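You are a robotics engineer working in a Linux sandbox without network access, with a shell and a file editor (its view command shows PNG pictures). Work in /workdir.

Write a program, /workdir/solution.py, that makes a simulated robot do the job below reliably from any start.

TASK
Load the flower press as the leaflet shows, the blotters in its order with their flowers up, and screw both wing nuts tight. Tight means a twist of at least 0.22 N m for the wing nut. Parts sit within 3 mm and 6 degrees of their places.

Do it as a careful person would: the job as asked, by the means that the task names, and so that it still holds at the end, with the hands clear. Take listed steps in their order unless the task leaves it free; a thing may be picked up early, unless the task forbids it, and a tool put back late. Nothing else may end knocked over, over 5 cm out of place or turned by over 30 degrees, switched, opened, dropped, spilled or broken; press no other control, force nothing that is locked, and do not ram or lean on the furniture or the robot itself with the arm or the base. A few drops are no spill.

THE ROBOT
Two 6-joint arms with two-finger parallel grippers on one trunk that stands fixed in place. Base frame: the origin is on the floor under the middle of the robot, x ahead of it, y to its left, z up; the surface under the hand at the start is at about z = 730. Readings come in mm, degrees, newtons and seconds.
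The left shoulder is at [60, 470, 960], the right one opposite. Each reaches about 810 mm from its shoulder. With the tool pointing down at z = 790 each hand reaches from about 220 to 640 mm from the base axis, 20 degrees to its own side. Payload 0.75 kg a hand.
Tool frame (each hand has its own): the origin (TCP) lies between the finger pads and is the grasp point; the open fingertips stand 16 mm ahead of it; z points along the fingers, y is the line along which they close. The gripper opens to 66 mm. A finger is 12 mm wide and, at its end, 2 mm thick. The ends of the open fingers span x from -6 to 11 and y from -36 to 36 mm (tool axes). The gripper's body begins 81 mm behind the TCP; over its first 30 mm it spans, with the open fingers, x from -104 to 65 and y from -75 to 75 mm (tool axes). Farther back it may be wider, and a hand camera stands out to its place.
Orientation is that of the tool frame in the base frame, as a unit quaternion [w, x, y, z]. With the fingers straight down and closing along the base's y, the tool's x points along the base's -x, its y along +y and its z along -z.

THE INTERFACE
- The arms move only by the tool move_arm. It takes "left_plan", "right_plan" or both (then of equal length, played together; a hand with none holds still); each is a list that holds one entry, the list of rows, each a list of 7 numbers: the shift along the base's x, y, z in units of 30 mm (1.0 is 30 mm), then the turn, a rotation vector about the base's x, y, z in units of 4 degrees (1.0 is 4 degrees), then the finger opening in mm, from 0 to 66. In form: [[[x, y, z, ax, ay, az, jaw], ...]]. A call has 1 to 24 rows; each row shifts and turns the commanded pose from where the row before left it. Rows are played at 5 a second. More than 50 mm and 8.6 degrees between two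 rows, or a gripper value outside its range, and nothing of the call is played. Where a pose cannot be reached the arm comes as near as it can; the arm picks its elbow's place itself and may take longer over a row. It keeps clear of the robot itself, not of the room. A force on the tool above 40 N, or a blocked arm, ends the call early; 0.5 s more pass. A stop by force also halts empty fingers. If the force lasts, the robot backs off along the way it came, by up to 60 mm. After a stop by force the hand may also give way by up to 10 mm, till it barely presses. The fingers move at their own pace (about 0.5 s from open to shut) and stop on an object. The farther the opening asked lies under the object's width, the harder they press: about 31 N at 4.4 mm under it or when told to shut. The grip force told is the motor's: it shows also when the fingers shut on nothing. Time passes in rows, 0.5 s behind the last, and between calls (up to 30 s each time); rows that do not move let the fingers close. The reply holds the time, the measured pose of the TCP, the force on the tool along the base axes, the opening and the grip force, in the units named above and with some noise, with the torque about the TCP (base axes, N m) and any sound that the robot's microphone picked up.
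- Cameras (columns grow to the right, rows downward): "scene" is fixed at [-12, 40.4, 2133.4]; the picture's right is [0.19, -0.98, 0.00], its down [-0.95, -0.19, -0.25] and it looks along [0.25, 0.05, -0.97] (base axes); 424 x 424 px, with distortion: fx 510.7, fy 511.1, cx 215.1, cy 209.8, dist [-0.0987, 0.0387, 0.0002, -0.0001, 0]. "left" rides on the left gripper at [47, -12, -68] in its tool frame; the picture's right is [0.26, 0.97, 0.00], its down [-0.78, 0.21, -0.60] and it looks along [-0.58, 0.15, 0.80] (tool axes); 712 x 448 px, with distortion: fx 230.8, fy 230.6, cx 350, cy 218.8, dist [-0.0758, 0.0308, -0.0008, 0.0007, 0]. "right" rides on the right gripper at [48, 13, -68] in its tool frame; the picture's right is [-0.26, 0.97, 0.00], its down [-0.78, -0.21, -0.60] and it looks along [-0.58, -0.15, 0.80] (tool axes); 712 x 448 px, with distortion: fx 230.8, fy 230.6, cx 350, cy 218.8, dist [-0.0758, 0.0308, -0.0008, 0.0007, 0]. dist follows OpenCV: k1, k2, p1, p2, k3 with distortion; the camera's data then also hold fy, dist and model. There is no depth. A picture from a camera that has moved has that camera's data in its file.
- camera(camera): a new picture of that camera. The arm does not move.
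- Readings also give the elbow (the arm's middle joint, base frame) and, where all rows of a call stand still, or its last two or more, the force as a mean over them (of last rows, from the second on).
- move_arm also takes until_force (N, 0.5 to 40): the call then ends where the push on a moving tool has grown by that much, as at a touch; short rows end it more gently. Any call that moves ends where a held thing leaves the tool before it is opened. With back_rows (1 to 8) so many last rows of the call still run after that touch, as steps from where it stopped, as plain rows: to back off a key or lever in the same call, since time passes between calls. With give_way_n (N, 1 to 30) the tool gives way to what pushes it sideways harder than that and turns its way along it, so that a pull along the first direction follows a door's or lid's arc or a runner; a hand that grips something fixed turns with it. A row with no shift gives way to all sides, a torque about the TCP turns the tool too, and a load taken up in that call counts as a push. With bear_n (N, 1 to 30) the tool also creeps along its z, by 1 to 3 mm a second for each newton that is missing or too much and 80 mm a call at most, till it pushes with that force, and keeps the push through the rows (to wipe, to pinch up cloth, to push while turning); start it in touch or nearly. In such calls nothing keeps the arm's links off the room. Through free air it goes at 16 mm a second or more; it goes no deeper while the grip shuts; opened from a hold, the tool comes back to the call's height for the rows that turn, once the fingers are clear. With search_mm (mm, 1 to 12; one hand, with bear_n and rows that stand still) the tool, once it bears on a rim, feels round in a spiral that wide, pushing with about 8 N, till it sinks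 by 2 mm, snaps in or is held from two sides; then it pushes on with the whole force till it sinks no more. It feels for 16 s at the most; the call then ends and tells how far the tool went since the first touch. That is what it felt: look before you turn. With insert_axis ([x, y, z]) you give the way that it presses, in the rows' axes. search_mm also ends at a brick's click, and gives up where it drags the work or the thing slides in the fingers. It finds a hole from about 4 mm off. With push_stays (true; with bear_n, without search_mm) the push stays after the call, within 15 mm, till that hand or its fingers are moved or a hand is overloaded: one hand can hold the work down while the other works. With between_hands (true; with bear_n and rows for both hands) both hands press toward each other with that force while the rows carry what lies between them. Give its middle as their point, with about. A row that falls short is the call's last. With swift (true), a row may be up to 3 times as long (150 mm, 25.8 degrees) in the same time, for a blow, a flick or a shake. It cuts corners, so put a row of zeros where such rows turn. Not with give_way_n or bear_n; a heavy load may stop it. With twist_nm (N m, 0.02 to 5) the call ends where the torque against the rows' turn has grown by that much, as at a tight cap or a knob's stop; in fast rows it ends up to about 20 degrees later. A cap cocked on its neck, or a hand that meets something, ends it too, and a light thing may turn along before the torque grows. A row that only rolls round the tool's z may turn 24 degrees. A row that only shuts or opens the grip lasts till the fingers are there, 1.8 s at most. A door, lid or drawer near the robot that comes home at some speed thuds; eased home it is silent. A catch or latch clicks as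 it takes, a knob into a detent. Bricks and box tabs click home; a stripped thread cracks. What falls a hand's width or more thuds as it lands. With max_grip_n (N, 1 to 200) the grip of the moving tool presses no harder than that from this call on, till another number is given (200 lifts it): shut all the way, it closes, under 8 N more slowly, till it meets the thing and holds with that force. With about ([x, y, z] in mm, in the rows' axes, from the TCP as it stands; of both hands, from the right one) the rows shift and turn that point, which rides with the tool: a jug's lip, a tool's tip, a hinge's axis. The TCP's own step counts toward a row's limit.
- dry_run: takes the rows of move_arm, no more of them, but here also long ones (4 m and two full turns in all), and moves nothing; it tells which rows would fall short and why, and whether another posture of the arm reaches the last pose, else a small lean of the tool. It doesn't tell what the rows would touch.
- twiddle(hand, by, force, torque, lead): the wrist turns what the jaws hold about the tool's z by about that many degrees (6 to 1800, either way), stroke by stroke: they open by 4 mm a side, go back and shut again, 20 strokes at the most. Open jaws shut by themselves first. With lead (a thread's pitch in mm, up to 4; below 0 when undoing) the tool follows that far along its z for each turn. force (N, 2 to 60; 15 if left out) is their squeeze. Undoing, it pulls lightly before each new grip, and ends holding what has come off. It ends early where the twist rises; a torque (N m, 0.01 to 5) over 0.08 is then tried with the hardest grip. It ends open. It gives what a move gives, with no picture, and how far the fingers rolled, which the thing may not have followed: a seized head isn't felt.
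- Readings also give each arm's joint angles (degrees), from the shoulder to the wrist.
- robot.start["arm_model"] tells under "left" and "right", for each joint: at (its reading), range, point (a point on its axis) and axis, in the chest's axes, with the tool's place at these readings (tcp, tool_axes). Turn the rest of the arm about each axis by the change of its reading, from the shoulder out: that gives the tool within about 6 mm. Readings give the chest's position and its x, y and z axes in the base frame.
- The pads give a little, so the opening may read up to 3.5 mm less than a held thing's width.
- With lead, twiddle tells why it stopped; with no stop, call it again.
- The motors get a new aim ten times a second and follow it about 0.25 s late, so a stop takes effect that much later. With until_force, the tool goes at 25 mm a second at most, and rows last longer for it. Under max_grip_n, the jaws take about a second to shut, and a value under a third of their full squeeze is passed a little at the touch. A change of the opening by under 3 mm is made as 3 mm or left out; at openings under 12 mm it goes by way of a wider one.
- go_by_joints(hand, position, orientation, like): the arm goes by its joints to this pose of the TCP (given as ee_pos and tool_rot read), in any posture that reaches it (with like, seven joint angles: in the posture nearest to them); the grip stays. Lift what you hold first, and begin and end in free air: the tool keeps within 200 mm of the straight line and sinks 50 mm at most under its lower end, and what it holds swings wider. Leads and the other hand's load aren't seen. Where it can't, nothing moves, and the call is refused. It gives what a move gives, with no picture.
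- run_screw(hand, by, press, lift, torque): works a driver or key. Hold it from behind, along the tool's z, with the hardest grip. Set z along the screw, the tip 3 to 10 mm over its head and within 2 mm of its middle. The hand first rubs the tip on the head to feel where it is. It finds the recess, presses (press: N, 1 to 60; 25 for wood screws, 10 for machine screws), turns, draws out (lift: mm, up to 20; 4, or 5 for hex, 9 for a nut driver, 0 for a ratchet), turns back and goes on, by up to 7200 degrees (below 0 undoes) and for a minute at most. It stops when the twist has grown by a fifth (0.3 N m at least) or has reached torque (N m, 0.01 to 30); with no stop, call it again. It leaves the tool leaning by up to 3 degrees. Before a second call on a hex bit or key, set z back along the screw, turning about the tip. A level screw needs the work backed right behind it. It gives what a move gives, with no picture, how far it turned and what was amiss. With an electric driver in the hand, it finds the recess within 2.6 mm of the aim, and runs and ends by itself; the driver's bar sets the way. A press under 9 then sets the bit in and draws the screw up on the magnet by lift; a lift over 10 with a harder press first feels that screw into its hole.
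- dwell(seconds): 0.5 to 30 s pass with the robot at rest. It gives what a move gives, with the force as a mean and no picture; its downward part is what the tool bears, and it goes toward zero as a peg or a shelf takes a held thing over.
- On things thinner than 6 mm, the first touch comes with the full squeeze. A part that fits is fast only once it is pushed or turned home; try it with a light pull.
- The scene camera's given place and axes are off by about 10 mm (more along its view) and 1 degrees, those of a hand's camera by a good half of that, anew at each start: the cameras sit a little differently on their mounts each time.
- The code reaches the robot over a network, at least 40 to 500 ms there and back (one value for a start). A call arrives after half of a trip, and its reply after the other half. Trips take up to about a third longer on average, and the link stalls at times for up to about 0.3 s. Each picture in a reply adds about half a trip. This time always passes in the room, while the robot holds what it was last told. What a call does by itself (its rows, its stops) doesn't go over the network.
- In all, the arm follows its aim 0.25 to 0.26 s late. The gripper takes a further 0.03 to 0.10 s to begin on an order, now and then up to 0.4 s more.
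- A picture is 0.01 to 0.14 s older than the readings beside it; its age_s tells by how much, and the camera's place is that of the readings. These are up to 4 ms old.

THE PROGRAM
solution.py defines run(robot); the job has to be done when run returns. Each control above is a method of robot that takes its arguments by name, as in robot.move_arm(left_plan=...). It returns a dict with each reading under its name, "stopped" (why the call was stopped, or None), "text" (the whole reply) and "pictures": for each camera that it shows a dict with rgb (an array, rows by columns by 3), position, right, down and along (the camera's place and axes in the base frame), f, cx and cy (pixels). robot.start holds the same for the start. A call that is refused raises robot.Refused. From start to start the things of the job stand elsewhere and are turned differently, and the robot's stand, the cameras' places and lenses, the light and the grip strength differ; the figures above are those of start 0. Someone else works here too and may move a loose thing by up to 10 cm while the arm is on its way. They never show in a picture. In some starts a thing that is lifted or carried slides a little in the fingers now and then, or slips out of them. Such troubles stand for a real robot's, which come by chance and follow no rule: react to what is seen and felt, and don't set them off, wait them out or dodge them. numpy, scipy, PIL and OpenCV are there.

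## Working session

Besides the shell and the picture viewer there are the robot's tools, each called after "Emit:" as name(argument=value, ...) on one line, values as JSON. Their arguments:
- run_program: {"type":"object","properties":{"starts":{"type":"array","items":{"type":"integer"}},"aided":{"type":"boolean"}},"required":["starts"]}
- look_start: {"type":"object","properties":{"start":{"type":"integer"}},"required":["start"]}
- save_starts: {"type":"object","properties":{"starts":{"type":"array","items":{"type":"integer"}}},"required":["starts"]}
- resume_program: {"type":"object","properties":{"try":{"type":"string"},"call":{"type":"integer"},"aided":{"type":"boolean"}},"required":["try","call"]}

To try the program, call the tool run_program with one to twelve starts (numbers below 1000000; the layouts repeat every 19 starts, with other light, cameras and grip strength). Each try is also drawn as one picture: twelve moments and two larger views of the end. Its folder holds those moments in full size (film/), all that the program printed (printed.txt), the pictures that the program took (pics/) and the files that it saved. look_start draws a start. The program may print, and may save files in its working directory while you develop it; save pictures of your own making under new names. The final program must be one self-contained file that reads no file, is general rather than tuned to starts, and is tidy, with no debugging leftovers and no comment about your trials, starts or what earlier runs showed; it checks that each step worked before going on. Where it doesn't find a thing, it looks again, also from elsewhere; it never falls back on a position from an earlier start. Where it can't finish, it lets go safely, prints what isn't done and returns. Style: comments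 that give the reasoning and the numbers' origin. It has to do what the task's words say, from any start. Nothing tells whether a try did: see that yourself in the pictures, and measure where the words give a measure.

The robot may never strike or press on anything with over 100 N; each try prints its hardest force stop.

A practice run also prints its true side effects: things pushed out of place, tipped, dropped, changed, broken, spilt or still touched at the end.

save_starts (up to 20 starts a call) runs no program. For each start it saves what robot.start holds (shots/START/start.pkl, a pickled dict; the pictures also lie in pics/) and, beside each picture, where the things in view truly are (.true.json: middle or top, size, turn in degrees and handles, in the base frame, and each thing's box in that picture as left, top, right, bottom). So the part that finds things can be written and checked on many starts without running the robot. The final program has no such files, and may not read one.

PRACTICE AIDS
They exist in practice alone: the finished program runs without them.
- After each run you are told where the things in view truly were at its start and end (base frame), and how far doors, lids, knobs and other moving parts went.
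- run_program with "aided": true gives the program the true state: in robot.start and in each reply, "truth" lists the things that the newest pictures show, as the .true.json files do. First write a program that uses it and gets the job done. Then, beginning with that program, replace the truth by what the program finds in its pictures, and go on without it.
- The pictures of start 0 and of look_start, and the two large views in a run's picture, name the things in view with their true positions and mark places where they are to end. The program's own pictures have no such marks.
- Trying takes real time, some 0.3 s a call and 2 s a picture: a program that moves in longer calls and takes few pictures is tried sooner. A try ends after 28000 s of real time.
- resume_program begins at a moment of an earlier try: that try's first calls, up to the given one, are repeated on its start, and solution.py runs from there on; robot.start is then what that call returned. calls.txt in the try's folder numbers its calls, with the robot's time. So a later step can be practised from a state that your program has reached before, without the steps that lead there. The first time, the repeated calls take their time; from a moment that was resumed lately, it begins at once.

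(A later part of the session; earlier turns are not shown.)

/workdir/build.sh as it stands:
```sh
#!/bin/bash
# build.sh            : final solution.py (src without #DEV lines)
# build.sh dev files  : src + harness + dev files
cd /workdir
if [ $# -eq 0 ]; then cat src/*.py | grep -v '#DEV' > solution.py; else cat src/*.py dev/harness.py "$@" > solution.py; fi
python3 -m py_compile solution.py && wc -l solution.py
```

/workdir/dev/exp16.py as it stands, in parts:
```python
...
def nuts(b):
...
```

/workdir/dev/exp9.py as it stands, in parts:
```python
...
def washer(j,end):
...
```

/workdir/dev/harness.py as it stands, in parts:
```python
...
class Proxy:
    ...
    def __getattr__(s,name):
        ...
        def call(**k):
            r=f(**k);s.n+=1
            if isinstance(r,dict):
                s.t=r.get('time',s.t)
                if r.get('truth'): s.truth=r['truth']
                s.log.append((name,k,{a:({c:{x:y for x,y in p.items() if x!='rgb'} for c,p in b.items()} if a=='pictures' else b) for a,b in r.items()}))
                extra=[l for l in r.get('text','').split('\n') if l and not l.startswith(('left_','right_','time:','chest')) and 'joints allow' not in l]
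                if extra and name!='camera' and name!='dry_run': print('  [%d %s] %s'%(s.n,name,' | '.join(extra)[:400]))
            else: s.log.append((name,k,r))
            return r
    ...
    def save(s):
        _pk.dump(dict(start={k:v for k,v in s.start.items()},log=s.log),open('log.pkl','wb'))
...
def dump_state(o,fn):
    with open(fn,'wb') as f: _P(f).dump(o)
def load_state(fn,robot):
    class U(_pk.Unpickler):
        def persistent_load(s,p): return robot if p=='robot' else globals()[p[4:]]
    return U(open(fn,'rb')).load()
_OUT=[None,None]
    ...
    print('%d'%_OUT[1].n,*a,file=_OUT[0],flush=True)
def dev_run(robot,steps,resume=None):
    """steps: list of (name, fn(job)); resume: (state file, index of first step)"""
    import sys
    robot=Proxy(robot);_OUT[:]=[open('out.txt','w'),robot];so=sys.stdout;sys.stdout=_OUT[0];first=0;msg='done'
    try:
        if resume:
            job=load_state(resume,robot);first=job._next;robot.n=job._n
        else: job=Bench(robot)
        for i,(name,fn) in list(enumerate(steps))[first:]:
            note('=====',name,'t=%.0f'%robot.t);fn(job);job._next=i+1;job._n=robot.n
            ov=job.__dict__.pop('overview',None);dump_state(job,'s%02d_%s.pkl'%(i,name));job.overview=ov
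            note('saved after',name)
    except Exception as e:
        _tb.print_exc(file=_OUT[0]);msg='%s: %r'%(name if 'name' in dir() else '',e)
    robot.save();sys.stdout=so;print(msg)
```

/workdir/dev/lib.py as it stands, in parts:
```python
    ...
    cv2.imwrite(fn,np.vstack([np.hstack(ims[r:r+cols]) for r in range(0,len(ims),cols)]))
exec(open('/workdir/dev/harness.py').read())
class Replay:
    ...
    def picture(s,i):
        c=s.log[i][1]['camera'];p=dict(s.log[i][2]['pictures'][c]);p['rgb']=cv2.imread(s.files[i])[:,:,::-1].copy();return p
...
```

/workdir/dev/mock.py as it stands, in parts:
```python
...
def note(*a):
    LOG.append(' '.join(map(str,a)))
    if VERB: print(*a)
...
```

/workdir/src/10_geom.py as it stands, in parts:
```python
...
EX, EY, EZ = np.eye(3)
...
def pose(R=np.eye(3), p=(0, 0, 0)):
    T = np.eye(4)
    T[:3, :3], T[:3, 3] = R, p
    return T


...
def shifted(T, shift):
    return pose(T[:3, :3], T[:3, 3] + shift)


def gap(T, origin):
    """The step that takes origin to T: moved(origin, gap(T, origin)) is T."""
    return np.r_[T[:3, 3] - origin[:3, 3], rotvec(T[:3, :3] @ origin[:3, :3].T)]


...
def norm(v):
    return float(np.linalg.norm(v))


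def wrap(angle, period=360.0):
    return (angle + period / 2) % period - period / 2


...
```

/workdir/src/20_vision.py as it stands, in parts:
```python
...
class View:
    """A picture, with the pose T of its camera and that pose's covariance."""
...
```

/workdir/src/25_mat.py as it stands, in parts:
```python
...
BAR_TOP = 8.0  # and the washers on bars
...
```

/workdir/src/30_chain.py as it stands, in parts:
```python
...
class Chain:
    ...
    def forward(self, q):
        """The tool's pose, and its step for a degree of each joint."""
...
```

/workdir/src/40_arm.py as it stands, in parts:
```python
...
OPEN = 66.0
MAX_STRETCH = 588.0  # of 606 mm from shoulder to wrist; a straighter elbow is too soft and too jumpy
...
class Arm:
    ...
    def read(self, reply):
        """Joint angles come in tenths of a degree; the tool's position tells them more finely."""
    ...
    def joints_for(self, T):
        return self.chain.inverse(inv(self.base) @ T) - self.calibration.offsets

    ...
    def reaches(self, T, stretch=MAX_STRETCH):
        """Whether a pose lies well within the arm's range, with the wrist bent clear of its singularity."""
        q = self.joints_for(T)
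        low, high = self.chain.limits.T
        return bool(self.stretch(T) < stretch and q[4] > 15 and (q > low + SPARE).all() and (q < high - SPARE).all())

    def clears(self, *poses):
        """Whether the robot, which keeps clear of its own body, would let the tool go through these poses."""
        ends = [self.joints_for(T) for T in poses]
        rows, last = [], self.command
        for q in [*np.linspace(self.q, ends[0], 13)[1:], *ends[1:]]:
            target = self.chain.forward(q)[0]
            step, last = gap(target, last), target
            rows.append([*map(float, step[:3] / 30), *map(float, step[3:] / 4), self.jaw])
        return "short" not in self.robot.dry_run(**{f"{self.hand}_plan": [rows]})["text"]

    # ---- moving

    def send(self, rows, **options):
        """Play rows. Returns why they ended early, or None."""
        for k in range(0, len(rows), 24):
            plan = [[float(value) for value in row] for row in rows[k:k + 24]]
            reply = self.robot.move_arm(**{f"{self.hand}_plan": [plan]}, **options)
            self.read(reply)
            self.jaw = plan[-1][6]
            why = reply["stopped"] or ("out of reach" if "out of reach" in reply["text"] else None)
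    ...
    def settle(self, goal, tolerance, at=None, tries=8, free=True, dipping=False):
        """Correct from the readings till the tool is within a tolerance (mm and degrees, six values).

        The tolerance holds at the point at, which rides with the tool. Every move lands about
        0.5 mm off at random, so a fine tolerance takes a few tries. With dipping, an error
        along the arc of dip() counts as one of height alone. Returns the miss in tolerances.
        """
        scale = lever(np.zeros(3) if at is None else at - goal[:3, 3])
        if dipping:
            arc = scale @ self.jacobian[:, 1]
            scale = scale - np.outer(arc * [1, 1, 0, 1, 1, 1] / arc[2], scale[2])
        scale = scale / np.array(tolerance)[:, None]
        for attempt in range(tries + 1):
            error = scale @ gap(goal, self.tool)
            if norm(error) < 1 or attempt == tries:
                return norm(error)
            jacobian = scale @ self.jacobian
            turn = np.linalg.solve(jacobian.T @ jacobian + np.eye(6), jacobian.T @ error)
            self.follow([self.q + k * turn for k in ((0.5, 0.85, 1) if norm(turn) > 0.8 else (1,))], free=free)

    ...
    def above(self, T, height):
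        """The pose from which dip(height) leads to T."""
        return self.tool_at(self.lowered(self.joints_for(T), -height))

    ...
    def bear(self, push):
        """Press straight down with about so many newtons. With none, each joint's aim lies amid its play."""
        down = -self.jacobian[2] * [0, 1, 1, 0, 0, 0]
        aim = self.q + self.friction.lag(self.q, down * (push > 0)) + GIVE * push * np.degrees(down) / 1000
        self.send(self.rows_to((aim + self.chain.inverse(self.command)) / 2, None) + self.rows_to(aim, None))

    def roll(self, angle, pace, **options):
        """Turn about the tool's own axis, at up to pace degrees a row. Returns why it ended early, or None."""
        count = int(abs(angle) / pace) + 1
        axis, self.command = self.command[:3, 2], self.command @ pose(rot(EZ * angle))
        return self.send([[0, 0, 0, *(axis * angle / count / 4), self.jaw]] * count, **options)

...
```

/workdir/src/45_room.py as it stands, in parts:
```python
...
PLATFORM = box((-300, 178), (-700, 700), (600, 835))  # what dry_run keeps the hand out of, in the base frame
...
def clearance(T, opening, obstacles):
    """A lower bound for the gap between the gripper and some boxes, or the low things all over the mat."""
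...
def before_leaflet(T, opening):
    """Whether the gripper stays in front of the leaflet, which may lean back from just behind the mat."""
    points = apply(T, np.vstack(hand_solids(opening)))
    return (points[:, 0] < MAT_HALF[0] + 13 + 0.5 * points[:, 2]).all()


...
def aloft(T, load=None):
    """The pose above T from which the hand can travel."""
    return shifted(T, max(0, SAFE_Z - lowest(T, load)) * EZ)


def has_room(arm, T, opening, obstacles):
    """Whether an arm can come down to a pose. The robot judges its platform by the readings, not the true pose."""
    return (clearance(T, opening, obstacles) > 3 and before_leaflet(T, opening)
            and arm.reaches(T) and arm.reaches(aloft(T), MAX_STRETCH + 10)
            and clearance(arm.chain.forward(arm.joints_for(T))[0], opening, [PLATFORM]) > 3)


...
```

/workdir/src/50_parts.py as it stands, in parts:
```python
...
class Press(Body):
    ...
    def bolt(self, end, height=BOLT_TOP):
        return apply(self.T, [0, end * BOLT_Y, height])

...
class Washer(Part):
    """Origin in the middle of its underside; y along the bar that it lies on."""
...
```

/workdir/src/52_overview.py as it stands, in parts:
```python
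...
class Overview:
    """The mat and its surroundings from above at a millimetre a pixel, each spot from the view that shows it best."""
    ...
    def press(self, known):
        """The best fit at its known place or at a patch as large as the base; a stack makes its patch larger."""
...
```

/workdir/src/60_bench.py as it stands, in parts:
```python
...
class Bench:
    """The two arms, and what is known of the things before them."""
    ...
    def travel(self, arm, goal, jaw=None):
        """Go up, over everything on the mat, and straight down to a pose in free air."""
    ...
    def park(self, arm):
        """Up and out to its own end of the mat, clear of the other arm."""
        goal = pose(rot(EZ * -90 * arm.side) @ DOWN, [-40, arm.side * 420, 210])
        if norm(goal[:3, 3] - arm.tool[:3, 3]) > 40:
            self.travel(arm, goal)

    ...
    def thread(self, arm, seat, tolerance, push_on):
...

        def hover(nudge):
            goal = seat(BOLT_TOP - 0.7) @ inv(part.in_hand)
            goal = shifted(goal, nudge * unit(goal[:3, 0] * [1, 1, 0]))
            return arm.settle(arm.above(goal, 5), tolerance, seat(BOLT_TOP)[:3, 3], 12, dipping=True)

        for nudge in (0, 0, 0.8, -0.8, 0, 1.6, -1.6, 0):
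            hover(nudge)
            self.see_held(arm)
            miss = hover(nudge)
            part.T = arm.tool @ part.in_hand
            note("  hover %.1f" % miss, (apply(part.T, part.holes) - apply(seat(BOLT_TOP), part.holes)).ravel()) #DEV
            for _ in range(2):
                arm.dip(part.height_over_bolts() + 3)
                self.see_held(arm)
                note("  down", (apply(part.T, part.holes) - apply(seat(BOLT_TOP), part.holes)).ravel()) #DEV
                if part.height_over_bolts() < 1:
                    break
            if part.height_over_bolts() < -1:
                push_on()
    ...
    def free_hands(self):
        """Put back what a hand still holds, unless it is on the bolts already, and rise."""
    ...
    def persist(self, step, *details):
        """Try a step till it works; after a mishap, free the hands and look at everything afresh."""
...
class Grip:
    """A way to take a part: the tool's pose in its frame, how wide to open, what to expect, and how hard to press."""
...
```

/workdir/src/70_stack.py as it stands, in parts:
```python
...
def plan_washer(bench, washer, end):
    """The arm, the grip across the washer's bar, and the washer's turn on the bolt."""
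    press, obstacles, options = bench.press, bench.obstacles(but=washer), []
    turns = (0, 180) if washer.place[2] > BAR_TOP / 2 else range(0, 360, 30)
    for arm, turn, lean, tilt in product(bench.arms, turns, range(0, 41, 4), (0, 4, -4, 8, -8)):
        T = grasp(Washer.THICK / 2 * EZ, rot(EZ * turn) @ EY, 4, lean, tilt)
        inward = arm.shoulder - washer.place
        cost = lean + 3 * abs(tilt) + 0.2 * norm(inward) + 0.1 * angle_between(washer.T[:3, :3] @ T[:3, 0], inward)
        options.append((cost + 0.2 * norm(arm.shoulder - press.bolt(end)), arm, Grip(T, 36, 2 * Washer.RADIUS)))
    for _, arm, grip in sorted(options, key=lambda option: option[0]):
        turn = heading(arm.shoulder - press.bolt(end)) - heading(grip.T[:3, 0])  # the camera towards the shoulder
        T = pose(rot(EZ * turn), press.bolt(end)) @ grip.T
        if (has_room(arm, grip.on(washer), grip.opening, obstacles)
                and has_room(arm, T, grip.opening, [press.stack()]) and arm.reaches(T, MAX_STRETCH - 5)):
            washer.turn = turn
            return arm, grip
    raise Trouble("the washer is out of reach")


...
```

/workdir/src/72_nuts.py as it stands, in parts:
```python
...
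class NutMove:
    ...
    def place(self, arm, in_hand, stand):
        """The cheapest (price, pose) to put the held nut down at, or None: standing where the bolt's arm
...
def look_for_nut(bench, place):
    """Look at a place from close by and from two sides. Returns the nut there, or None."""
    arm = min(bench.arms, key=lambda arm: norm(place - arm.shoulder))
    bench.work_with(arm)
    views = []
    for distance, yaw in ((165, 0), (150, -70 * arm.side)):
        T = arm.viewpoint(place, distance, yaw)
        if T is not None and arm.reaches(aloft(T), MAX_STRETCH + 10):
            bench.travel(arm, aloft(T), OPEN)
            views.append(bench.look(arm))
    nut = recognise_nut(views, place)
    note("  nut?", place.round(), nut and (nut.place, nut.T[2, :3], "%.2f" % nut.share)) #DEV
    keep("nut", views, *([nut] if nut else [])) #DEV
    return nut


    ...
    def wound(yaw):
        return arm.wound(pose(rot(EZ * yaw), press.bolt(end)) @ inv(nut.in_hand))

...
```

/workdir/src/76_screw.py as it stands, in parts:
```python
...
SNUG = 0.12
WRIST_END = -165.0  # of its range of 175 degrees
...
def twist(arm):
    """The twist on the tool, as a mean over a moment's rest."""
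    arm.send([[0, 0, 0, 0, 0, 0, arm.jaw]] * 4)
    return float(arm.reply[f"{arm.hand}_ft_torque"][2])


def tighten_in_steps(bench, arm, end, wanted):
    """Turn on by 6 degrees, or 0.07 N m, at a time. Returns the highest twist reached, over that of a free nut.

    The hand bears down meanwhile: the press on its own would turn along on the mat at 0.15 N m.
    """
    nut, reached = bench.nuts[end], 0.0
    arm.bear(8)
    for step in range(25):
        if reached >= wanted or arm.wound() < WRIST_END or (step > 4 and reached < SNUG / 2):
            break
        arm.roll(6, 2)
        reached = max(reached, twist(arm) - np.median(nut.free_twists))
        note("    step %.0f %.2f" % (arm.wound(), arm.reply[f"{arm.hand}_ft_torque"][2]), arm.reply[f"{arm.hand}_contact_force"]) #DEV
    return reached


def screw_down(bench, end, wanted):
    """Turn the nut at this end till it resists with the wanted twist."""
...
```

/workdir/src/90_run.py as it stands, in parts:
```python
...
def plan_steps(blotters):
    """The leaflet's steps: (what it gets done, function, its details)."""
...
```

```bash
cd /workdir && rm -f dev/common.py && mkdir -p dev/old && mv dev/exp*.py dev/trk0.py dev/old/ && python3 - <<'E'
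import re
def sub(f,a,b):
    s=open(f).read();assert s.count(a)==1,(f,a,s.count(a));open(f,'w').write(s.replace(a,b))
s=open('src/40_arm.py').read()
i=s.index('    def clears(self');j=s.index('    # ---- moving\n')
open('src/40_arm.py','w').write(s[:i]+s[j:])
sub('src/45_room.py','''def has_room(arm, T, opening, obstacles):
    """Whether an arm can come down to a pose. The robot judges its platform by the readings, not the true pose."""
    return (clearance(T, opening, obstacles) > 3 and before_leaflet(T, opening)
            and arm.reaches(T) and arm.reaches(aloft(T), MAX_STRETCH + 10)
            and clearance(arm.chain.forward(arm.joints_for(T))[0], opening, [PLATFORM]) > 3)
''','''def off_platform(arm, T, opening):
    """Whether the robot lets the hand go to a pose: it judges its platform by the readings, not the true pose."""
    return clearance(arm.chain.forward(arm.joints_for(T))[0], opening, [PLATFORM]) > 3


def has_room(arm, T, opening, obstacles):
    """Whether an arm can come down to a pose."""
    return (clearance(T, opening, obstacles) > 3 and before_leaflet(T, opening)
            and arm.reaches(T) and arm.reaches(aloft(T), MAX_STRETCH + 10) and off_platform(arm, T, opening))
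''')
sub('src/72_nuts.py','''            bench.travel(arm, aloft(T), OPEN)
            views''','''            T = aloft(T)
            bench.travel(arm, T if off_platform(arm, T, OPEN) else shifted(T, 20 * EZ), OPEN)
            views''')
sub('src/60_bench.py','''            miss = hover(nudge)
            part.T = arm.tool @ part.in_hand
            note("  hover %.1f" % miss,''','''            hover(nudge)
            part.T = arm.tool @ part.in_hand
            note("  hover",''')
sub('src/60_bench.py','return arm.settle(arm.above(goal, 5), tolerance','arm.settle(arm.above(goal, 5), tolerance')
sub('src/40_arm.py','''as one of height alone. Returns the miss in tolerances.''','as one of height alone.')
sub('src/40_arm.py','''        for attempt in range(tries + 1):
            error = scale @ gap(goal, self.tool)
            if norm(error) < 1 or attempt == tries:
                return norm(error)
''','''        for _ in range(tries):
            error = scale @ gap(goal, self.tool)
            if norm(error) < 1:
                return
''')
sub('src/70_stack.py','''    turns = (0, 180) if washer.place[2] > BAR_TOP / 2 else range(0, 360, 30)
''','''    turns = (0, 180, -25, 25, 155, 205) if washer.place[2] > BAR_TOP / 2 else range(0, 360, 30)
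''')
sub('src/70_stack.py','''        options.append((cost + 0.2 * norm(arm.shoulder - press.bolt(end)), arm, Grip(T, 36, 2 * Washer.RADIUS)))
''','''        cost += 0.2 * norm(arm.shoulder - press.bolt(end)) + 0.4 * abs(wrap(turn, 180))
        options.append((cost, arm, Grip(T, 36, 2 * Washer.RADIUS)))
''')
sub('src/76_screw.py','''    nut, reached = bench.nuts[end], 0.0
    arm.bear(8)
    for step in range(25):
        if reached >= wanted or arm.wound() < WRIST_END or (step > 4 and reached < SNUG / 2):
            break
        arm.roll(6, 2)
        reached = max(reached, twist(arm) - np.median(nut.free_twists))
''','''    nut, twists, push = bench.nuts[end], [0.0], 8
    arm.bear(push)
    while max(twists) < wanted and arm.wound() > WRIST_END:
        if len(twists) > 5 and max(twists) < SNUG / 2:  # it still turns freely
            break
        if len(twists) > 3 and SNUG / 2 < max(twists) < max(twists[:-2]) + 0.03:  # the press turns along
            push += 4
            if push > 16:
                break
            arm.bear(push)
        arm.roll(6, 2)
        twists.append(twist(arm) - np.median(nut.free_twists))
''')
sub('src/76_screw.py','''    return reached


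def screw_down''','''    return max(twists)


def screw_down''')
E
cat > dev/main.py <<'E'


# ======== dev runner
import sys as _sys, copy as _copy, os as _os
_KEPT=[]
_vinit=View.__init__
def _vi(s,picture):
    _vinit(s,picture);s.n=picture.get('n',0);s.cam=picture.get('cam')
View.__init__=_vi
def keep(name,views,*bodies):
    _KEPT.append((_OUT[1].n,name,[(v.n,v.T.copy(),[(bodies.index(o) if any(o is b for b in bodies) else None,n,t) for o,n,t in v.screens]) for v in views],
                  [(type(b).__name__,getattr(b,'kind',None),b.T.copy(),getattr(b,'in_hand',None) is not None) for b in bodies]))
_persist=Bench.persist
_STEP=[0]
def _p(bench,step,*details):
    R=_OUT[1];note('=====',_STEP[0],step.__name__,details,'t=%.0f'%R.t)
    out=_persist(bench,step,*details);_STEP[0]+=1
    ov=bench.overview;light=Overview.__new__(Overview);light.elbow_room=ov.elbow_room.astype(np.float16);bench.overview=light
    if step is read_order: bench._order=out
    bench._next=_STEP[0];bench._n=R.n
    dump_state(bench,'s%02d.pkl'%_STEP[0]);bench.overview=ov
    return out
Bench.persist=_p
_run=run
def _resumed(robot,fn):
    bench=load_state(fn,robot);robot.n=bench._n;_STEP[0]=bench._next
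    try:
        for step in plan_steps(bench._order)[bench._next-1:globals().get('LAST_STEP')]: bench.persist(*step[1:])
    except Trouble as t: print('Stopped because',t)
    if 'afterwards' in globals(): afterwards(bench)
    bench.free_hands()
    for arm in bench.arms: bench.park(arm)
def run(robot):
    robot=Proxy(robot);_OUT[:]=[open('out.txt','w'),robot];so=_sys.stdout;_sys.stdout=_OUT[0];t0=_tm.process_time()
    try:
        if 'RESUME' in globals(): _resumed(robot,RESUME)
        else: _run(robot)
    except Exception: _tb.print_exc(file=_OUT[0])
    note('END t=%.0f cpu=%.0f'%(robot.t,_tm.process_time()-t0))
    robot.save();_pk.dump(_KEPT,open('kept.pkl','wb'));_sys.stdout=so;_OUT[0].close()
    L=open('out.txt').read().split('\n')
    print(' / '.join(l[:70] for l in L if 'TROUBLE' in l or l.startswith('Stopped') or 'Error' in l or ' END ' in l)[:500])
E
python3 - <<'E'
f='/workdir/dev/harness.py';s=open(f).read()
s=s[:s.index('def dev_run')]
s=s.replace("""                s.t=r.get('time',s.t)
""","""                s.t=r.get('time',s.t)
                for c,p in (r.get('pictures') or {}).items(): p['n']=s.n;p['cam']=c
""")
open(f,'w').write(s)
E
ls runs | tail -5; ls runs/027*/ | head -30; ls runs/027*/pics | head; (timeout 570 python3 dev/mock.py 12 9 > tmp/m1.txt 2>&1 &  timeout 570 python3 dev/mock.py 18 10 > tmp/m2.txt 2>&1; wait); cat tmp/m1.txt tmp/m2.txt
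```

```text
027_start30
027_start32
027_start33
027_start34
027_start37
runs/027_start29/:
calls.txt
data.pkl
film
film.png
log.pkl
out.txt
pics
printed.txt
s00_sv.pkl
s01_leaf.pkl
s02_nuts.pkl
solution.py
survey.pkl

runs/027_start30/:
calls.txt
data.pkl
film
film.png
log.pkl
out.txt
pics
printed.txt
s00_sv.pkl
s01_leaf.pkl
s02_nuts.pkl
solution.py
survey.pkl

runs/027_start29/pics:
000_left.json
000_left.png
000_right.json
000_right.png
000_scene.json
000_scene.png
006_right.json
006_right.png
009_right.json
12 L12 left 2 [31, 30] sim 1027s calls 476 pics 199 cpu 61s {'press': (-0.7, 180, '  down [-0.77 -0.83 -3.21]')} ['move nut lay left 10 9.5 lean 42', 'move nut stand left 27 9.5 lean 20', 'move nut stand right 21 9.5 lean 48']
9 L9 left 2 [31, 30] sim 1037s calls 464 pics 199 cpu 61s {'floor': (-0.3, 216, '  held [-0. -0.  0. -0. -0.  0')} ['move nut lay right 1 9.5 lean 14', 'move nut stand right 17 9.5 lean 38', 'move nut stand left 25 9.5 lean 21']
18 L18 left 2 [30, 32] sim 1026s calls 485 pics 199 cpu 68s {'press': (-0.5, 139, '  pushed [-0.12  0.16 -8.92 -0'), 'floor': (-2.5, 283, '  held [-0. -0.  0. -0.  0. -0')} ['move nut lay left 1 9.5 lean 16', 'move nut stand left 27 9.5 lean 32', 'move nut stand left 11 9.5 lean 43']
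10 L10 left 2 [32, 29] sim 1022s calls 464 pics 191 cpu 55s {'platform': (-2.7, 188, '  washer [0. 0. 0.] 50 50'), 'floor': (-8.0, 245, '  part [-180.  129.   -9.] [0.')} ['move nut stand left 18 9.5 lean 36', 'move nut stand left 5 9.5 lean 35']
```

```bash
cd /workdir && ./build.sh dev/main.py
```

```text
2298 solution.py
```

Emit:
run_program(starts=[38,40,44,49])

```text
start 38: the program ran to its end; ended at 1549 s after 1103 calls; force stops 0; side effects: none; picture: runs/028_start38/film.png
truly, at the start (base frame, mm): corrugated card middle [255.0, 360.0, 751.0], turned -90.0 degrees; white blotter middle [339.0, -200.0, 751.0], turned -90.0 degrees; corrugated card middle [421.0, 360.0, 751.0], turned -90.0 degrees; pink blotter middle [505.0, -200.0, 751.0], turned -90.0 degrees; corrugated card middle [256.0, -200.0, 751.0], turned -90.0 degrees; blue blotter middle [338.0, 360.0, 751.0], turned -90.0 degrees; corrugated card middle [504.0, 360.0, 751.0], turned -90.0 degrees; press top board middle [422.0, -200.0, 755.0], turned -90.0 degrees; washer middle [275.0, 195.0, 748.0], turned -90.0 degrees; washer middle [275.0, -35.0, 748.0], turned -90.0 degrees; wing nut middle [323.0, 68.0, 746.0], turned -44.0 degrees; wing nut middle [389.0, 223.0, 746.0], turned -169.0 degrees; press base middle [400.0, 80.0, 774.0], turned -90.0 degrees; green craft board middle [380.0, 80.0, 739.0], turned -90.0 degrees
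truly, at the end (base frame, mm): corrugated card middle [381.0, 90.0, 781.0], turned -95.0 degrees; white blotter middle [381.0, 90.0, 763.0], turned -95.0 degrees; corrugated card middle [381.0, 90.0, 759.0], turned -95.0 degrees; pink blotter middle [381.0, 90.0, 770.0], turned -95.0 degrees; corrugated card middle [381.0, 90.0, 774.0], turned -95.0 degrees; blue blotter middle [381.0, 88.0, 778.0], turned -95.0 degrees; corrugated card middle [381.0, 90.0, 766.0], turned -95.0 degrees; press top board middle [381.0, 88.0, 789.0], turned -95.0 degrees; washer middle [388.0, 164.0, 797.0], turned -49.0 degrees; washer middle [376.0, 13.0, 797.0], turned -129.0 degrees; wing nut middle [375.0, 13.0, 808.0], turned 119.0 degrees; wing nut middle [388.0, 164.0, 808.0], turned 136.0 degrees; teal painting shirt middle [472.0, -679.0, 762.0], its own corners (two of the hem, then the upper outer ends) [[551.0, -674.0, 731.0], [479.0, -683.0, 731.0], [423.0, -581.0, 731.0], [527.0, -756.0, 731.0]], the middle of its top edge [388.0, -657.0, 735.0], 20% lying open
560 TROUBLE the wing nut isn't where it was / 699 TROUBLE the fingers missed the wing nut / 1103 END t=1549 cpu=129

start 40: the program ran to its end; ended at 748 s after 544 calls; force stops 0; side effects: none; picture: runs/028_start40/film.png
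truly, at the start (base frame, mm): corrugated card middle [305.0, 310.0, 751.0], turned -90.0 degrees; white blotter middle [389.0, -250.0, 751.0], turned -90.0 degrees; corrugated card middle [471.0, 310.0, 751.0], turned -90.0 degrees; pink blotter middle [555.0, -250.0, 751.0], turned -90.0 degrees; corrugated card middle [306.0, -250.0, 751.0], turned -90.0 degrees; blue blotter middle [388.0, 310.0, 751.0], turned -90.0 degrees; corrugated card middle [554.0, 310.0, 751.0], turned -90.0 degrees; press top board middle [472.0, -250.0, 755.0], turned -90.0 degrees; washer middle [325.0, 145.0, 748.0], turned -90.0 degrees; washer middle [325.0, -85.0, 748.0], turned -90.0 degrees; wing nut middle [567.0, 19.0, 746.0], turned 57.0 degrees; wing nut middle [578.0, -62.0, 746.0], turned -165.0 degrees; press base middle [450.0, 30.0, 774.0], turned -90.0 degrees; green craft board middle [430.0, 30.0, 739.0], turned -90.0 degrees
truly, at the end (base frame, mm): corrugated card middle [451.0, 27.0, 781.0], turned -90.0 degrees; white blotter middle [449.0, 29.0, 763.0], turned -90.0 degrees; corrugated card middle [449.0, 30.0, 759.0], turned -90.0 degrees; pink blotter middle [449.0, 29.0, 770.0], turned -90.0 degrees; corrugated card middle [451.0, 29.0, 773.0], turned -90.0 degrees; blue blotter middle [449.0, 28.0, 777.0], turned -90.0 degrees; corrugated card middle [449.0, 29.0, 766.0], turned -90.0 degrees; press top board middle [450.0, 30.0, 789.0], turned -89.0 degrees; washer middle [436.0, 181.0, 740.0], turned -29.0 degrees; washer middle [325.0, -85.0, 748.0], turned -90.0 degrees; wing nut middle [568.0, 20.0, 746.0], turned 57.0 degrees; wing nut middle [580.0, -61.0, 746.0], turned -165.0 degrees; teal painting shirt middle [522.0, -729.0, 762.0],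 its own corners (two of the hem, then the upper outer ends) [[601.0, -724.0, 731.0], [529.0, -733.0, 731.0], [473.0, -631.0, 731.0], [577.0, -806.0, 731.0]], the middle of its top edge [438.0, -707.0, 735.0], 20% lying open
398 TROUBLE the washer isn't in the fingers as it was / 457 TROUBLE the washer isn't where it was / 496 TROUBLE the fingers missed the washer / 535 TROUBLE the left arm was stopped: stopped in row 9 (left hand): th / Stopped because the left arm was stopped: stopped in row 9 (left hand) / 544 END t=748 cpu=73

start 44: the program ran to its end; ended at 1374 s after 1033 calls; force stops 0; side effects: none; picture: runs/028_start44/film.png
truly, at the start (base frame, mm): corrugated card middle [305.0, 310.0, 751.0], turned -90.0 degrees; white blotter middle [389.0, -250.0, 751.0], turned -90.0 degrees; corrugated card middle [471.0, 310.0, 751.0], turned -90.0 degrees; pink blotter middle [555.0, -250.0, 751.0], turned -90.0 degrees; corrugated card middle [306.0, -250.0, 751.0], turned -90.0 degrees; blue blotter middle [388.0, 310.0, 751.0], turned -90.0 degrees; corrugated card middle [554.0, 310.0, 751.0], turned -90.0 degrees; press top board middle [472.0, -250.0, 755.0], turned -90.0 degrees; washer middle [325.0, 145.0, 748.0], turned -90.0 degrees; washer middle [325.0, -85.0, 748.0], turned -90.0 degrees; wing nut middle [251.0, 331.0, 737.0], turned 103.0 degrees; wing nut middle [358.0, 10.0, 746.0], turned 137.0 degrees; press base middle [450.0, 30.0, 774.0], turned -90.0 degrees; green craft board middle [430.0, 30.0, 739.0], turned -90.0 degrees
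truly, at the end (base frame, mm): corrugated card middle [443.0, 12.0, 781.0], turned -104.0 degrees; white blotter middle [442.0, 12.0, 763.0], turned -104.0 degrees; corrugated card middle [443.0, 13.0, 759.0], turned -104.0 degrees; pink blotter middle [442.0, 14.0, 770.0], turned -104.0 degrees; corrugated card middle [443.0, 13.0, 774.0], turned -104.0 degrees; blue blotter middle [442.0, 12.0, 778.0], turned -103.0 degrees; corrugated card middle [442.0, 12.0, 766.0], turned -103.0 degrees; press top board middle [442.0, 13.0, 789.0], turned -103.0 degrees; washer middle [460.0, 86.0, 797.0], turned -52.0 degrees; washer middle [425.0, -60.0, 797.0], turned -145.0 degrees; wing nut middle [460.0, 87.0, 808.0], turned 133.0 degrees; wing nut middle [425.0, -61.0, 808.0], turned -137.0 degrees; teal painting shirt middle [522.0, -729.0, 762.0], its own corners (two of the hem, then the upper outer ends) [[601.0, -724.0, 731.0], [529.0, -733.0, 731.0], [473.0, -631.0, 731.0], [577.0, -806.0, 731.0]], the middle of its top edge [438.0, -707.0, 735.0], 20% lying open
824 TROUBLE the fingers missed the wing nut's hub / 1033 END t=1374 cpu=107

start 49: the program ran to its end; ended at 696 s after 580 calls; force stops 0; side effects: none; picture: runs/028_start49/film.png
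truly, at the start (base frame, mm): corrugated card middle [356.0, 360.0, 751.0], turned -90.0 degrees; white blotter middle [439.0, -200.0, 751.0], turned -90.0 degrees; corrugated card middle [522.0, 360.0, 751.0], turned -90.0 degrees; pink blotter middle [605.0, -200.0, 751.0], turned -90.0 degrees; corrugated card middle [356.0, -200.0, 751.0], turned -90.0 degrees; blue blotter middle [439.0, 360.0, 751.0], turned -90.0 degrees; corrugated card middle [605.0, 360.0, 751.0], turned -90.0 degrees; press top board middle [522.0, -200.0, 755.0], turned -90.0 degrees; washer middle [375.0, 195.0, 748.0], turned -90.0 degrees; washer middle [375.0, -35.0, 748.0], turned -90.0 degrees; wing nut middle [621.0, 49.0, 746.0], turned 21.0 degrees; wing nut middle [584.0, 190.0, 746.0], turned -43.0 degrees; press base middle [500.0, 80.0, 774.0], turned -90.0 degrees; green craft board middle [480.0, 80.0, 739.0], turned -90.0 degrees
truly, at the end (base frame, mm): corrugated card middle [503.0, 80.0, 781.0], turned -89.0 degrees; white blotter middle [501.0, 80.0, 763.0], turned -89.0 degrees; corrugated card middle [503.0, 79.0, 759.0], turned -89.0 degrees; pink blotter middle [501.0, 81.0, 770.0], turned -89.0 degrees; corrugated card middle [501.0, 81.0, 773.0], turned -89.0 degrees; blue blotter middle [501.0, 80.0, 777.0], turned -89.0 degrees; corrugated card middle [502.0, 80.0, 766.0], turned -89.0 degrees; press top board middle [503.0, 81.0, 789.0], turned -89.0 degrees; washer middle [501.0, 155.0, 796.0], turned -34.0 degrees; washer middle [375.0, -35.0, 748.0], turned -90.0 degrees; wing nut middle [620.0, 49.0, 746.0], turned 21.0 degrees; wing nut middle [582.0, 191.0, 746.0], turned -43.0 degrees; teal painting shirt middle [572.0, -679.0, 762.0], its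 own corners (two of the hem, then the upper outer ends) [[651.0, -675.0, 731.0], [579.0, -683.0, 731.0], [523.0, -581.0, 731.0], [627.0, -756.0, 731.0]], the middle of its top edge [488.0, -657.0, 735.0], 20% lying open
460 TROUBLE the washer isn't where it was / 498 TROUBLE the washer isn't where it was / 537 TROUBLE the washer isn't where it was / 577 TROUBLE the washer isn't where it was / Stopped because the washer isn't where it was. Not done: putting on th / 580 END t=696 cpu=81
```

```bash
cd /workdir && cat runs/028_start38/printed.txt | tail -5 | cut -c1-300; grep -v "^[0-9]*   part\|^[0-9]*   held" runs/028_start38/out.txt | cut -c1-200 | sed -n 1,140p
```

```text
560 TROUBLE the wing nut isn't where it was / 699 TROUBLE the fingers missed the wing nut / 1103 END t=1549 cpu=129
0 ===== 0 read_order () t=0
32    brass [8.28 6.67 2.9  1.61 1.6 ]
32 stock [20.14  0.16] [('ca', -125, -280, 11), ('ca', -125, 280, 11), ('wh', -42, -280, 11), ('bl', -41, 280, 10), ('to', 42, -280, 10), ('ca', 41, 280, 11), ('pi', 125, -280, 10), ('ca', 125, 280, 1
34 leaflet left None (0.32905080914497375, array([-0.01,   nan, -0.02], dtype=float32), array([-0.1 ,   nan,  0.07], dtype=float32))
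37 leaflet right ['white blotter', 'pink blotter', 'blue blotter'] (0.3673468232154846, array([-0.02,  0.21, -0.02], dtype=float32), array([-0.07, -0.18,  0.07], dtype=float32))
37 ===== 1 load_sheet ('card', 0) t=85
37 take card left [ 41.48 279.87  11.28] [ 0.  51.9 11.5] [ 0.  0. -1.]
45   at grip [-0.87  0.4  -0.13  0.14  1.11  0.34]
46   opening 51.2
50   press [20.76  0.11] 0.0 39 55 True
58   hover [ 0.54 -0.73  4.14  0.84 -0.73  3.23]
60   down [-1.42  0.72 -1.62 -1.27  0.72 -1.46]
62   pushed [-0.96  0.35 -8.69 -0.67  0.35 -8.67]
64   bottom 6.671316269897023
68   on top card (np.float64(0.0), array([170.69, 124.3 ,  74.48], dtype=float32))
68 ===== 2 load_sheet ('white blotter', 1) t=129
68 take white blotter right [ -41.54 -280.3    10.56] [  0.   -53.47  11.86] [ 0.    0.16 -0.99]
78   at grip [ 0.75 -0.46 -0.31 -0.51  0.55 -0.3 ]
79   opening 51.2
83   press [20.75 -0.14] -0.0 50 54 True
99   hover [1.02 1.14 4.16 1.09 1.14 4.85]
101   down [0.43 0.89 3.89 0.49 0.89 4.71]
103   down [-2.08 -1.15 -1.87 -1.91 -1.15 -2.06]
105   pushed [ 0.95  1.37 -3.01  0.61  1.36 -1.38]
109   hover [1.03 0.83 4.57 0.75 0.82 6.6 ]
111   down [-0.65 -1.53 -0.55 -0.96 -1.53  0.3 ]
132   hover [0.96 0.73 5.07 0.71 0.73 6.62]
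134   down [ 0.12 -0.85 -1.97  0.05 -0.85 -1.5 ]
136   pushed [-0.12 -0.05 -8.1  -0.23 -0.05 -7.38]
138   bottom 5.857885279569842
142   on top white blotter (np.float64(0.9555555555555556), array([217.81, 201.95, 176.89], dtype=float32))
142 ===== 3 load_sheet ('card', 2) t=208
142 take card left [124.68 279.85  10.99] [ 0.  51.9 11.5] [ 0.  0. -1.]
160   at grip [ 1.16 -0.04  3.47 -0.19  0.49  0.14]
161   opening 51.1
165   press [20.73 -0.34] 0.2 45 47 True
177   hover [ 0.81 -0.72  5.27  0.69 -0.72  4.34]
179   down [-0.84 -0.47  0.19 -0.72 -0.47 -0.59]
184   hover [ 0.67 -1.09  5.2   1.11 -1.1   3.63]
186   down [-0.53 -0.81 -1.2  -0.41 -0.82 -2.34]
188   pushed [-0.77 -1.34 -7.38 -0.59 -1.34 -7.73]
190   bottom 3.197778564947349
194   on top card (np.float64(0.0), array([169.72, 123.52,  74.19], dtype=float32))
194 ===== 4 load_sheet ('pink blotter', 3) t=267
194 take pink blotter right [ 124.73 -280.04   10.44] [  0.   -53.47  11.86] [ 0.    0.16 -0.99]
207   at grip [-0.83 -0.35  0.05 -0.3   0.86 -0.05]
208   opening 51.2
212   press [20.09 -1.13] 0.1 31 31 True
220   hover [1.3  1.21 5.18 0.85 1.2  6.24]
222   down [ 0.47  0.17 -0.42  0.03  0.17 -0.12]
229   hover [1.11 1.12 4.38 1.38 1.12 5.97]
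231   down [0.8  0.19 0.31 1.12 0.19 1.32]
233   down [ 0.49 -0.25 -0.65  0.72 -0.25  0.15]
243   hover [ 0.89 -0.02  5.39  0.82 -0.02  6.41]
245   down [-0.65 -2.05 -0.3  -0.69 -2.05  0.05]
262   hover [0.89 1.7  4.33 1.28 1.69 6.23]
264   down [ 0.03 -0.64 -2.95  0.89 -0.64 -2.54]
266   pushed [-0.72 -0.84 -7.48 -0.02 -0.84 -7.46]
268   bottom 4.001430104234686
272   on top pink blotter (np.float64(0.6888888888888889), array([211.91, 149.73, 146.46], dtype=float32))
272 ===== 5 load_sheet ('card', 4) t=351
272 take card right [-124.55 -280.05   11.27] [  0.49 -53.82  11.34] [-0.05  0.21 -0.98]
288   at grip [-0.86  0.14 -1.1  -0.34 -1.27 -0.  ]
289   opening 51.2
293   press [20.04 -1.19] 0.2 31 31 True
298   hover [0.37 0.44 2.73 0.55 0.44 3.8 ]
300   down [-1.34 -0.88 -2.96 -1.07 -0.88 -2.7 ]
302   pushed [-1.51 -0.97 -8.25 -1.08 -0.97 -8.49]
304   bottom 6.7512989030045105
308   on top card (np.float64(0.0), array([144.37, 103.66,  63.01], dtype=float32))
308 ===== 6 load_sheet ('blue blotter', 5) t=394
308 take blue blotter left [-41.39 280.18  10.1 ] [ 0.  51.9 11.5] [ 0.  0. -1.]
316   at grip [-0.94  0.71 -0.06  0.23  0.68  0.42]
317   opening 51.2
321   press [20.82 -0.97] 0.2 25 25 True
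326   hover [ 1.2  -1.08  4.72  1.05 -1.09  3.59]
328   down [-0.44  0.14 -3.23 -1.1   0.13 -2.19]
330   pushed [ 0.09 -0.57 -9.05 -0.08 -0.57 -9.62]
332   bottom 4.037628032594668
336   on top blue blotter (np.float64(0.6666666666666666), array([140.48, 170.46, 192.45], dtype=float32))
336 ===== 7 load_sheet ('card', 6) t=430
336 take card left [-124.69  279.96   10.72] [ 0.47 51.9  10.89] [-0.05  0.   -1.  ]
350   at grip [-0.02 -1.38  0.18 -0.39 -0.63  0.02]
351   opening 51.2
355   press [20.43 -0.99] 0.2 22 24 True
375   hover [ 1.41 -0.92  5.62  1.53 -0.92  4.39]
377   down [-0.22  0.77 -3.11 -0.17  0.77 -2.76]
379   pushed [-0.66  0.68 -8.33 -0.6   0.68 -8.14]
381   bottom 4.460875797770541
385   on top card (np.float64(0.0), array([163.14, 118.58,  71.09], dtype=float32))
385 ===== 8 load_sheet ('top board', 7) t=483
385 take top board right [  41.64 -279.98   10.14] [  0.   -53.19  14.39] [ 0.    0.16 -0.99]
396   at grip [-0.81 -0.81  0.17 -0.16  0.25  0.04]
397   opening 51.2
401   press [20.4  -1.37] 0.2 29 29 True
407   hover [0.95 0.68 4.18 0.75 0.68 4.78]
409   down [-0.46 -0.85 -2.72 -0.63 -0.85 -3.2 ]
411   pushed [-1.36 -0.23 -9.19 -1.37 -0.24 -9.64]
413   bottom 3.4344266437930244
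417   on top top board (np.float64(0.7333333333333333), array([190.79, 144.74,  92.65], dtype=float32))
417 ===== 9 load_washer (1,) t=523
417 take washer left [-105.01  115.21    7.91] [ 0.   3.1 12.5] [ 0.  0. -1.]
425   at grip [ 0.72  0.03 -0.08 -0.4   0.06  0.05]
426   opening 20.9
430   press [20.37 -1.11] 0.1 38 39 True
453   hover [ 0.89 -1.02  3.85]
455   down [-0.33  0.19 -3.59]
457   pushed [ 2.01 -0.95 -5.13]
459   bottom -0.799436631854455
463   washer [-1.19  0.26 -0.13] 38 48
463 ===== 10 load_washer (-1,) t=574
463 take washer right [-105.09 -115.15    7.98] [ 0.    2.33 12.69] [ 0.    0.07 -1.  ]
473   at grip [-0.52  0.3   0.84  0.15  0.09 -0.05]
474   opening 20.9
478   press [20.11 -0.62] 0.5 56 56 True
485   hover [0.45 0.95 3.2 ]
487   down [-0.59 -0.13 -2.2 ]
489   pushed [ 1.26  1.93 -3.62]
506   hover [0.5  0.96 3.81]
508   down [-0.04  0.78  2.25]
510   down [0.   1.65 2.64]
518   hover [0.31 0.23 5.4 ]
520   down [-1.15 -1.24 -3.84]
522   pushed [ 0.92  1.16 -4.4 ]
524   bottom 5.211552711343458
528   washer [-0.8  -0.3  -0.15] 35 47
528 ===== 11 survey (0,) t=646
553    brass [7.85 7.43 3.13 2.41 2.11]
553 stock [20.11 -1.26] [] [[-54.0, -10.0, 7.0], [-2.0, 140.0, 7.0], [233.0, -120.0, -2.0], [240.0, 109.0, -2.0], [-186.0, 56.0, -2.0]]
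553 ===== 12 start_nut (1,) t=690
557   nut? [-54. -10.   7.] (array([-48.75,  -6.89,   7.03]), array([0.95, 0.3 , 0.  ]), '0.89')
557 move nut stand left 13 9.5 lean 46
560 TROUBLE the wing nut isn't where it was
587    brass [7.22 6.6  3.13 2.6  2.12]
587 stock [20.07 -1.09] [] [[-54.0, -10.0, 7.0], [8.0, 139.0, 7.0], [230.0, -117.0, -2.0], [-175.0, 270.0, -2.0], [212.0, -292.0, -2.0]]
592   nut? [-54. -10.   7.] (array([-48.91,  -6.78,   6.96]), array([0.96, 0.3 , 0.  ]), '0.89')
592 move nut stand left 13 9.5 lean 46
601   at grip [ 0.83 -0.44 -0.75 -4.14  0.96  2.11]
602   opening 8.9
604   to 9 [ -70.   -100.      0.61] [0.07 0.05 1.  ] [  71.58   41.71   99.94  -78.6    28.17 -112.86]
```

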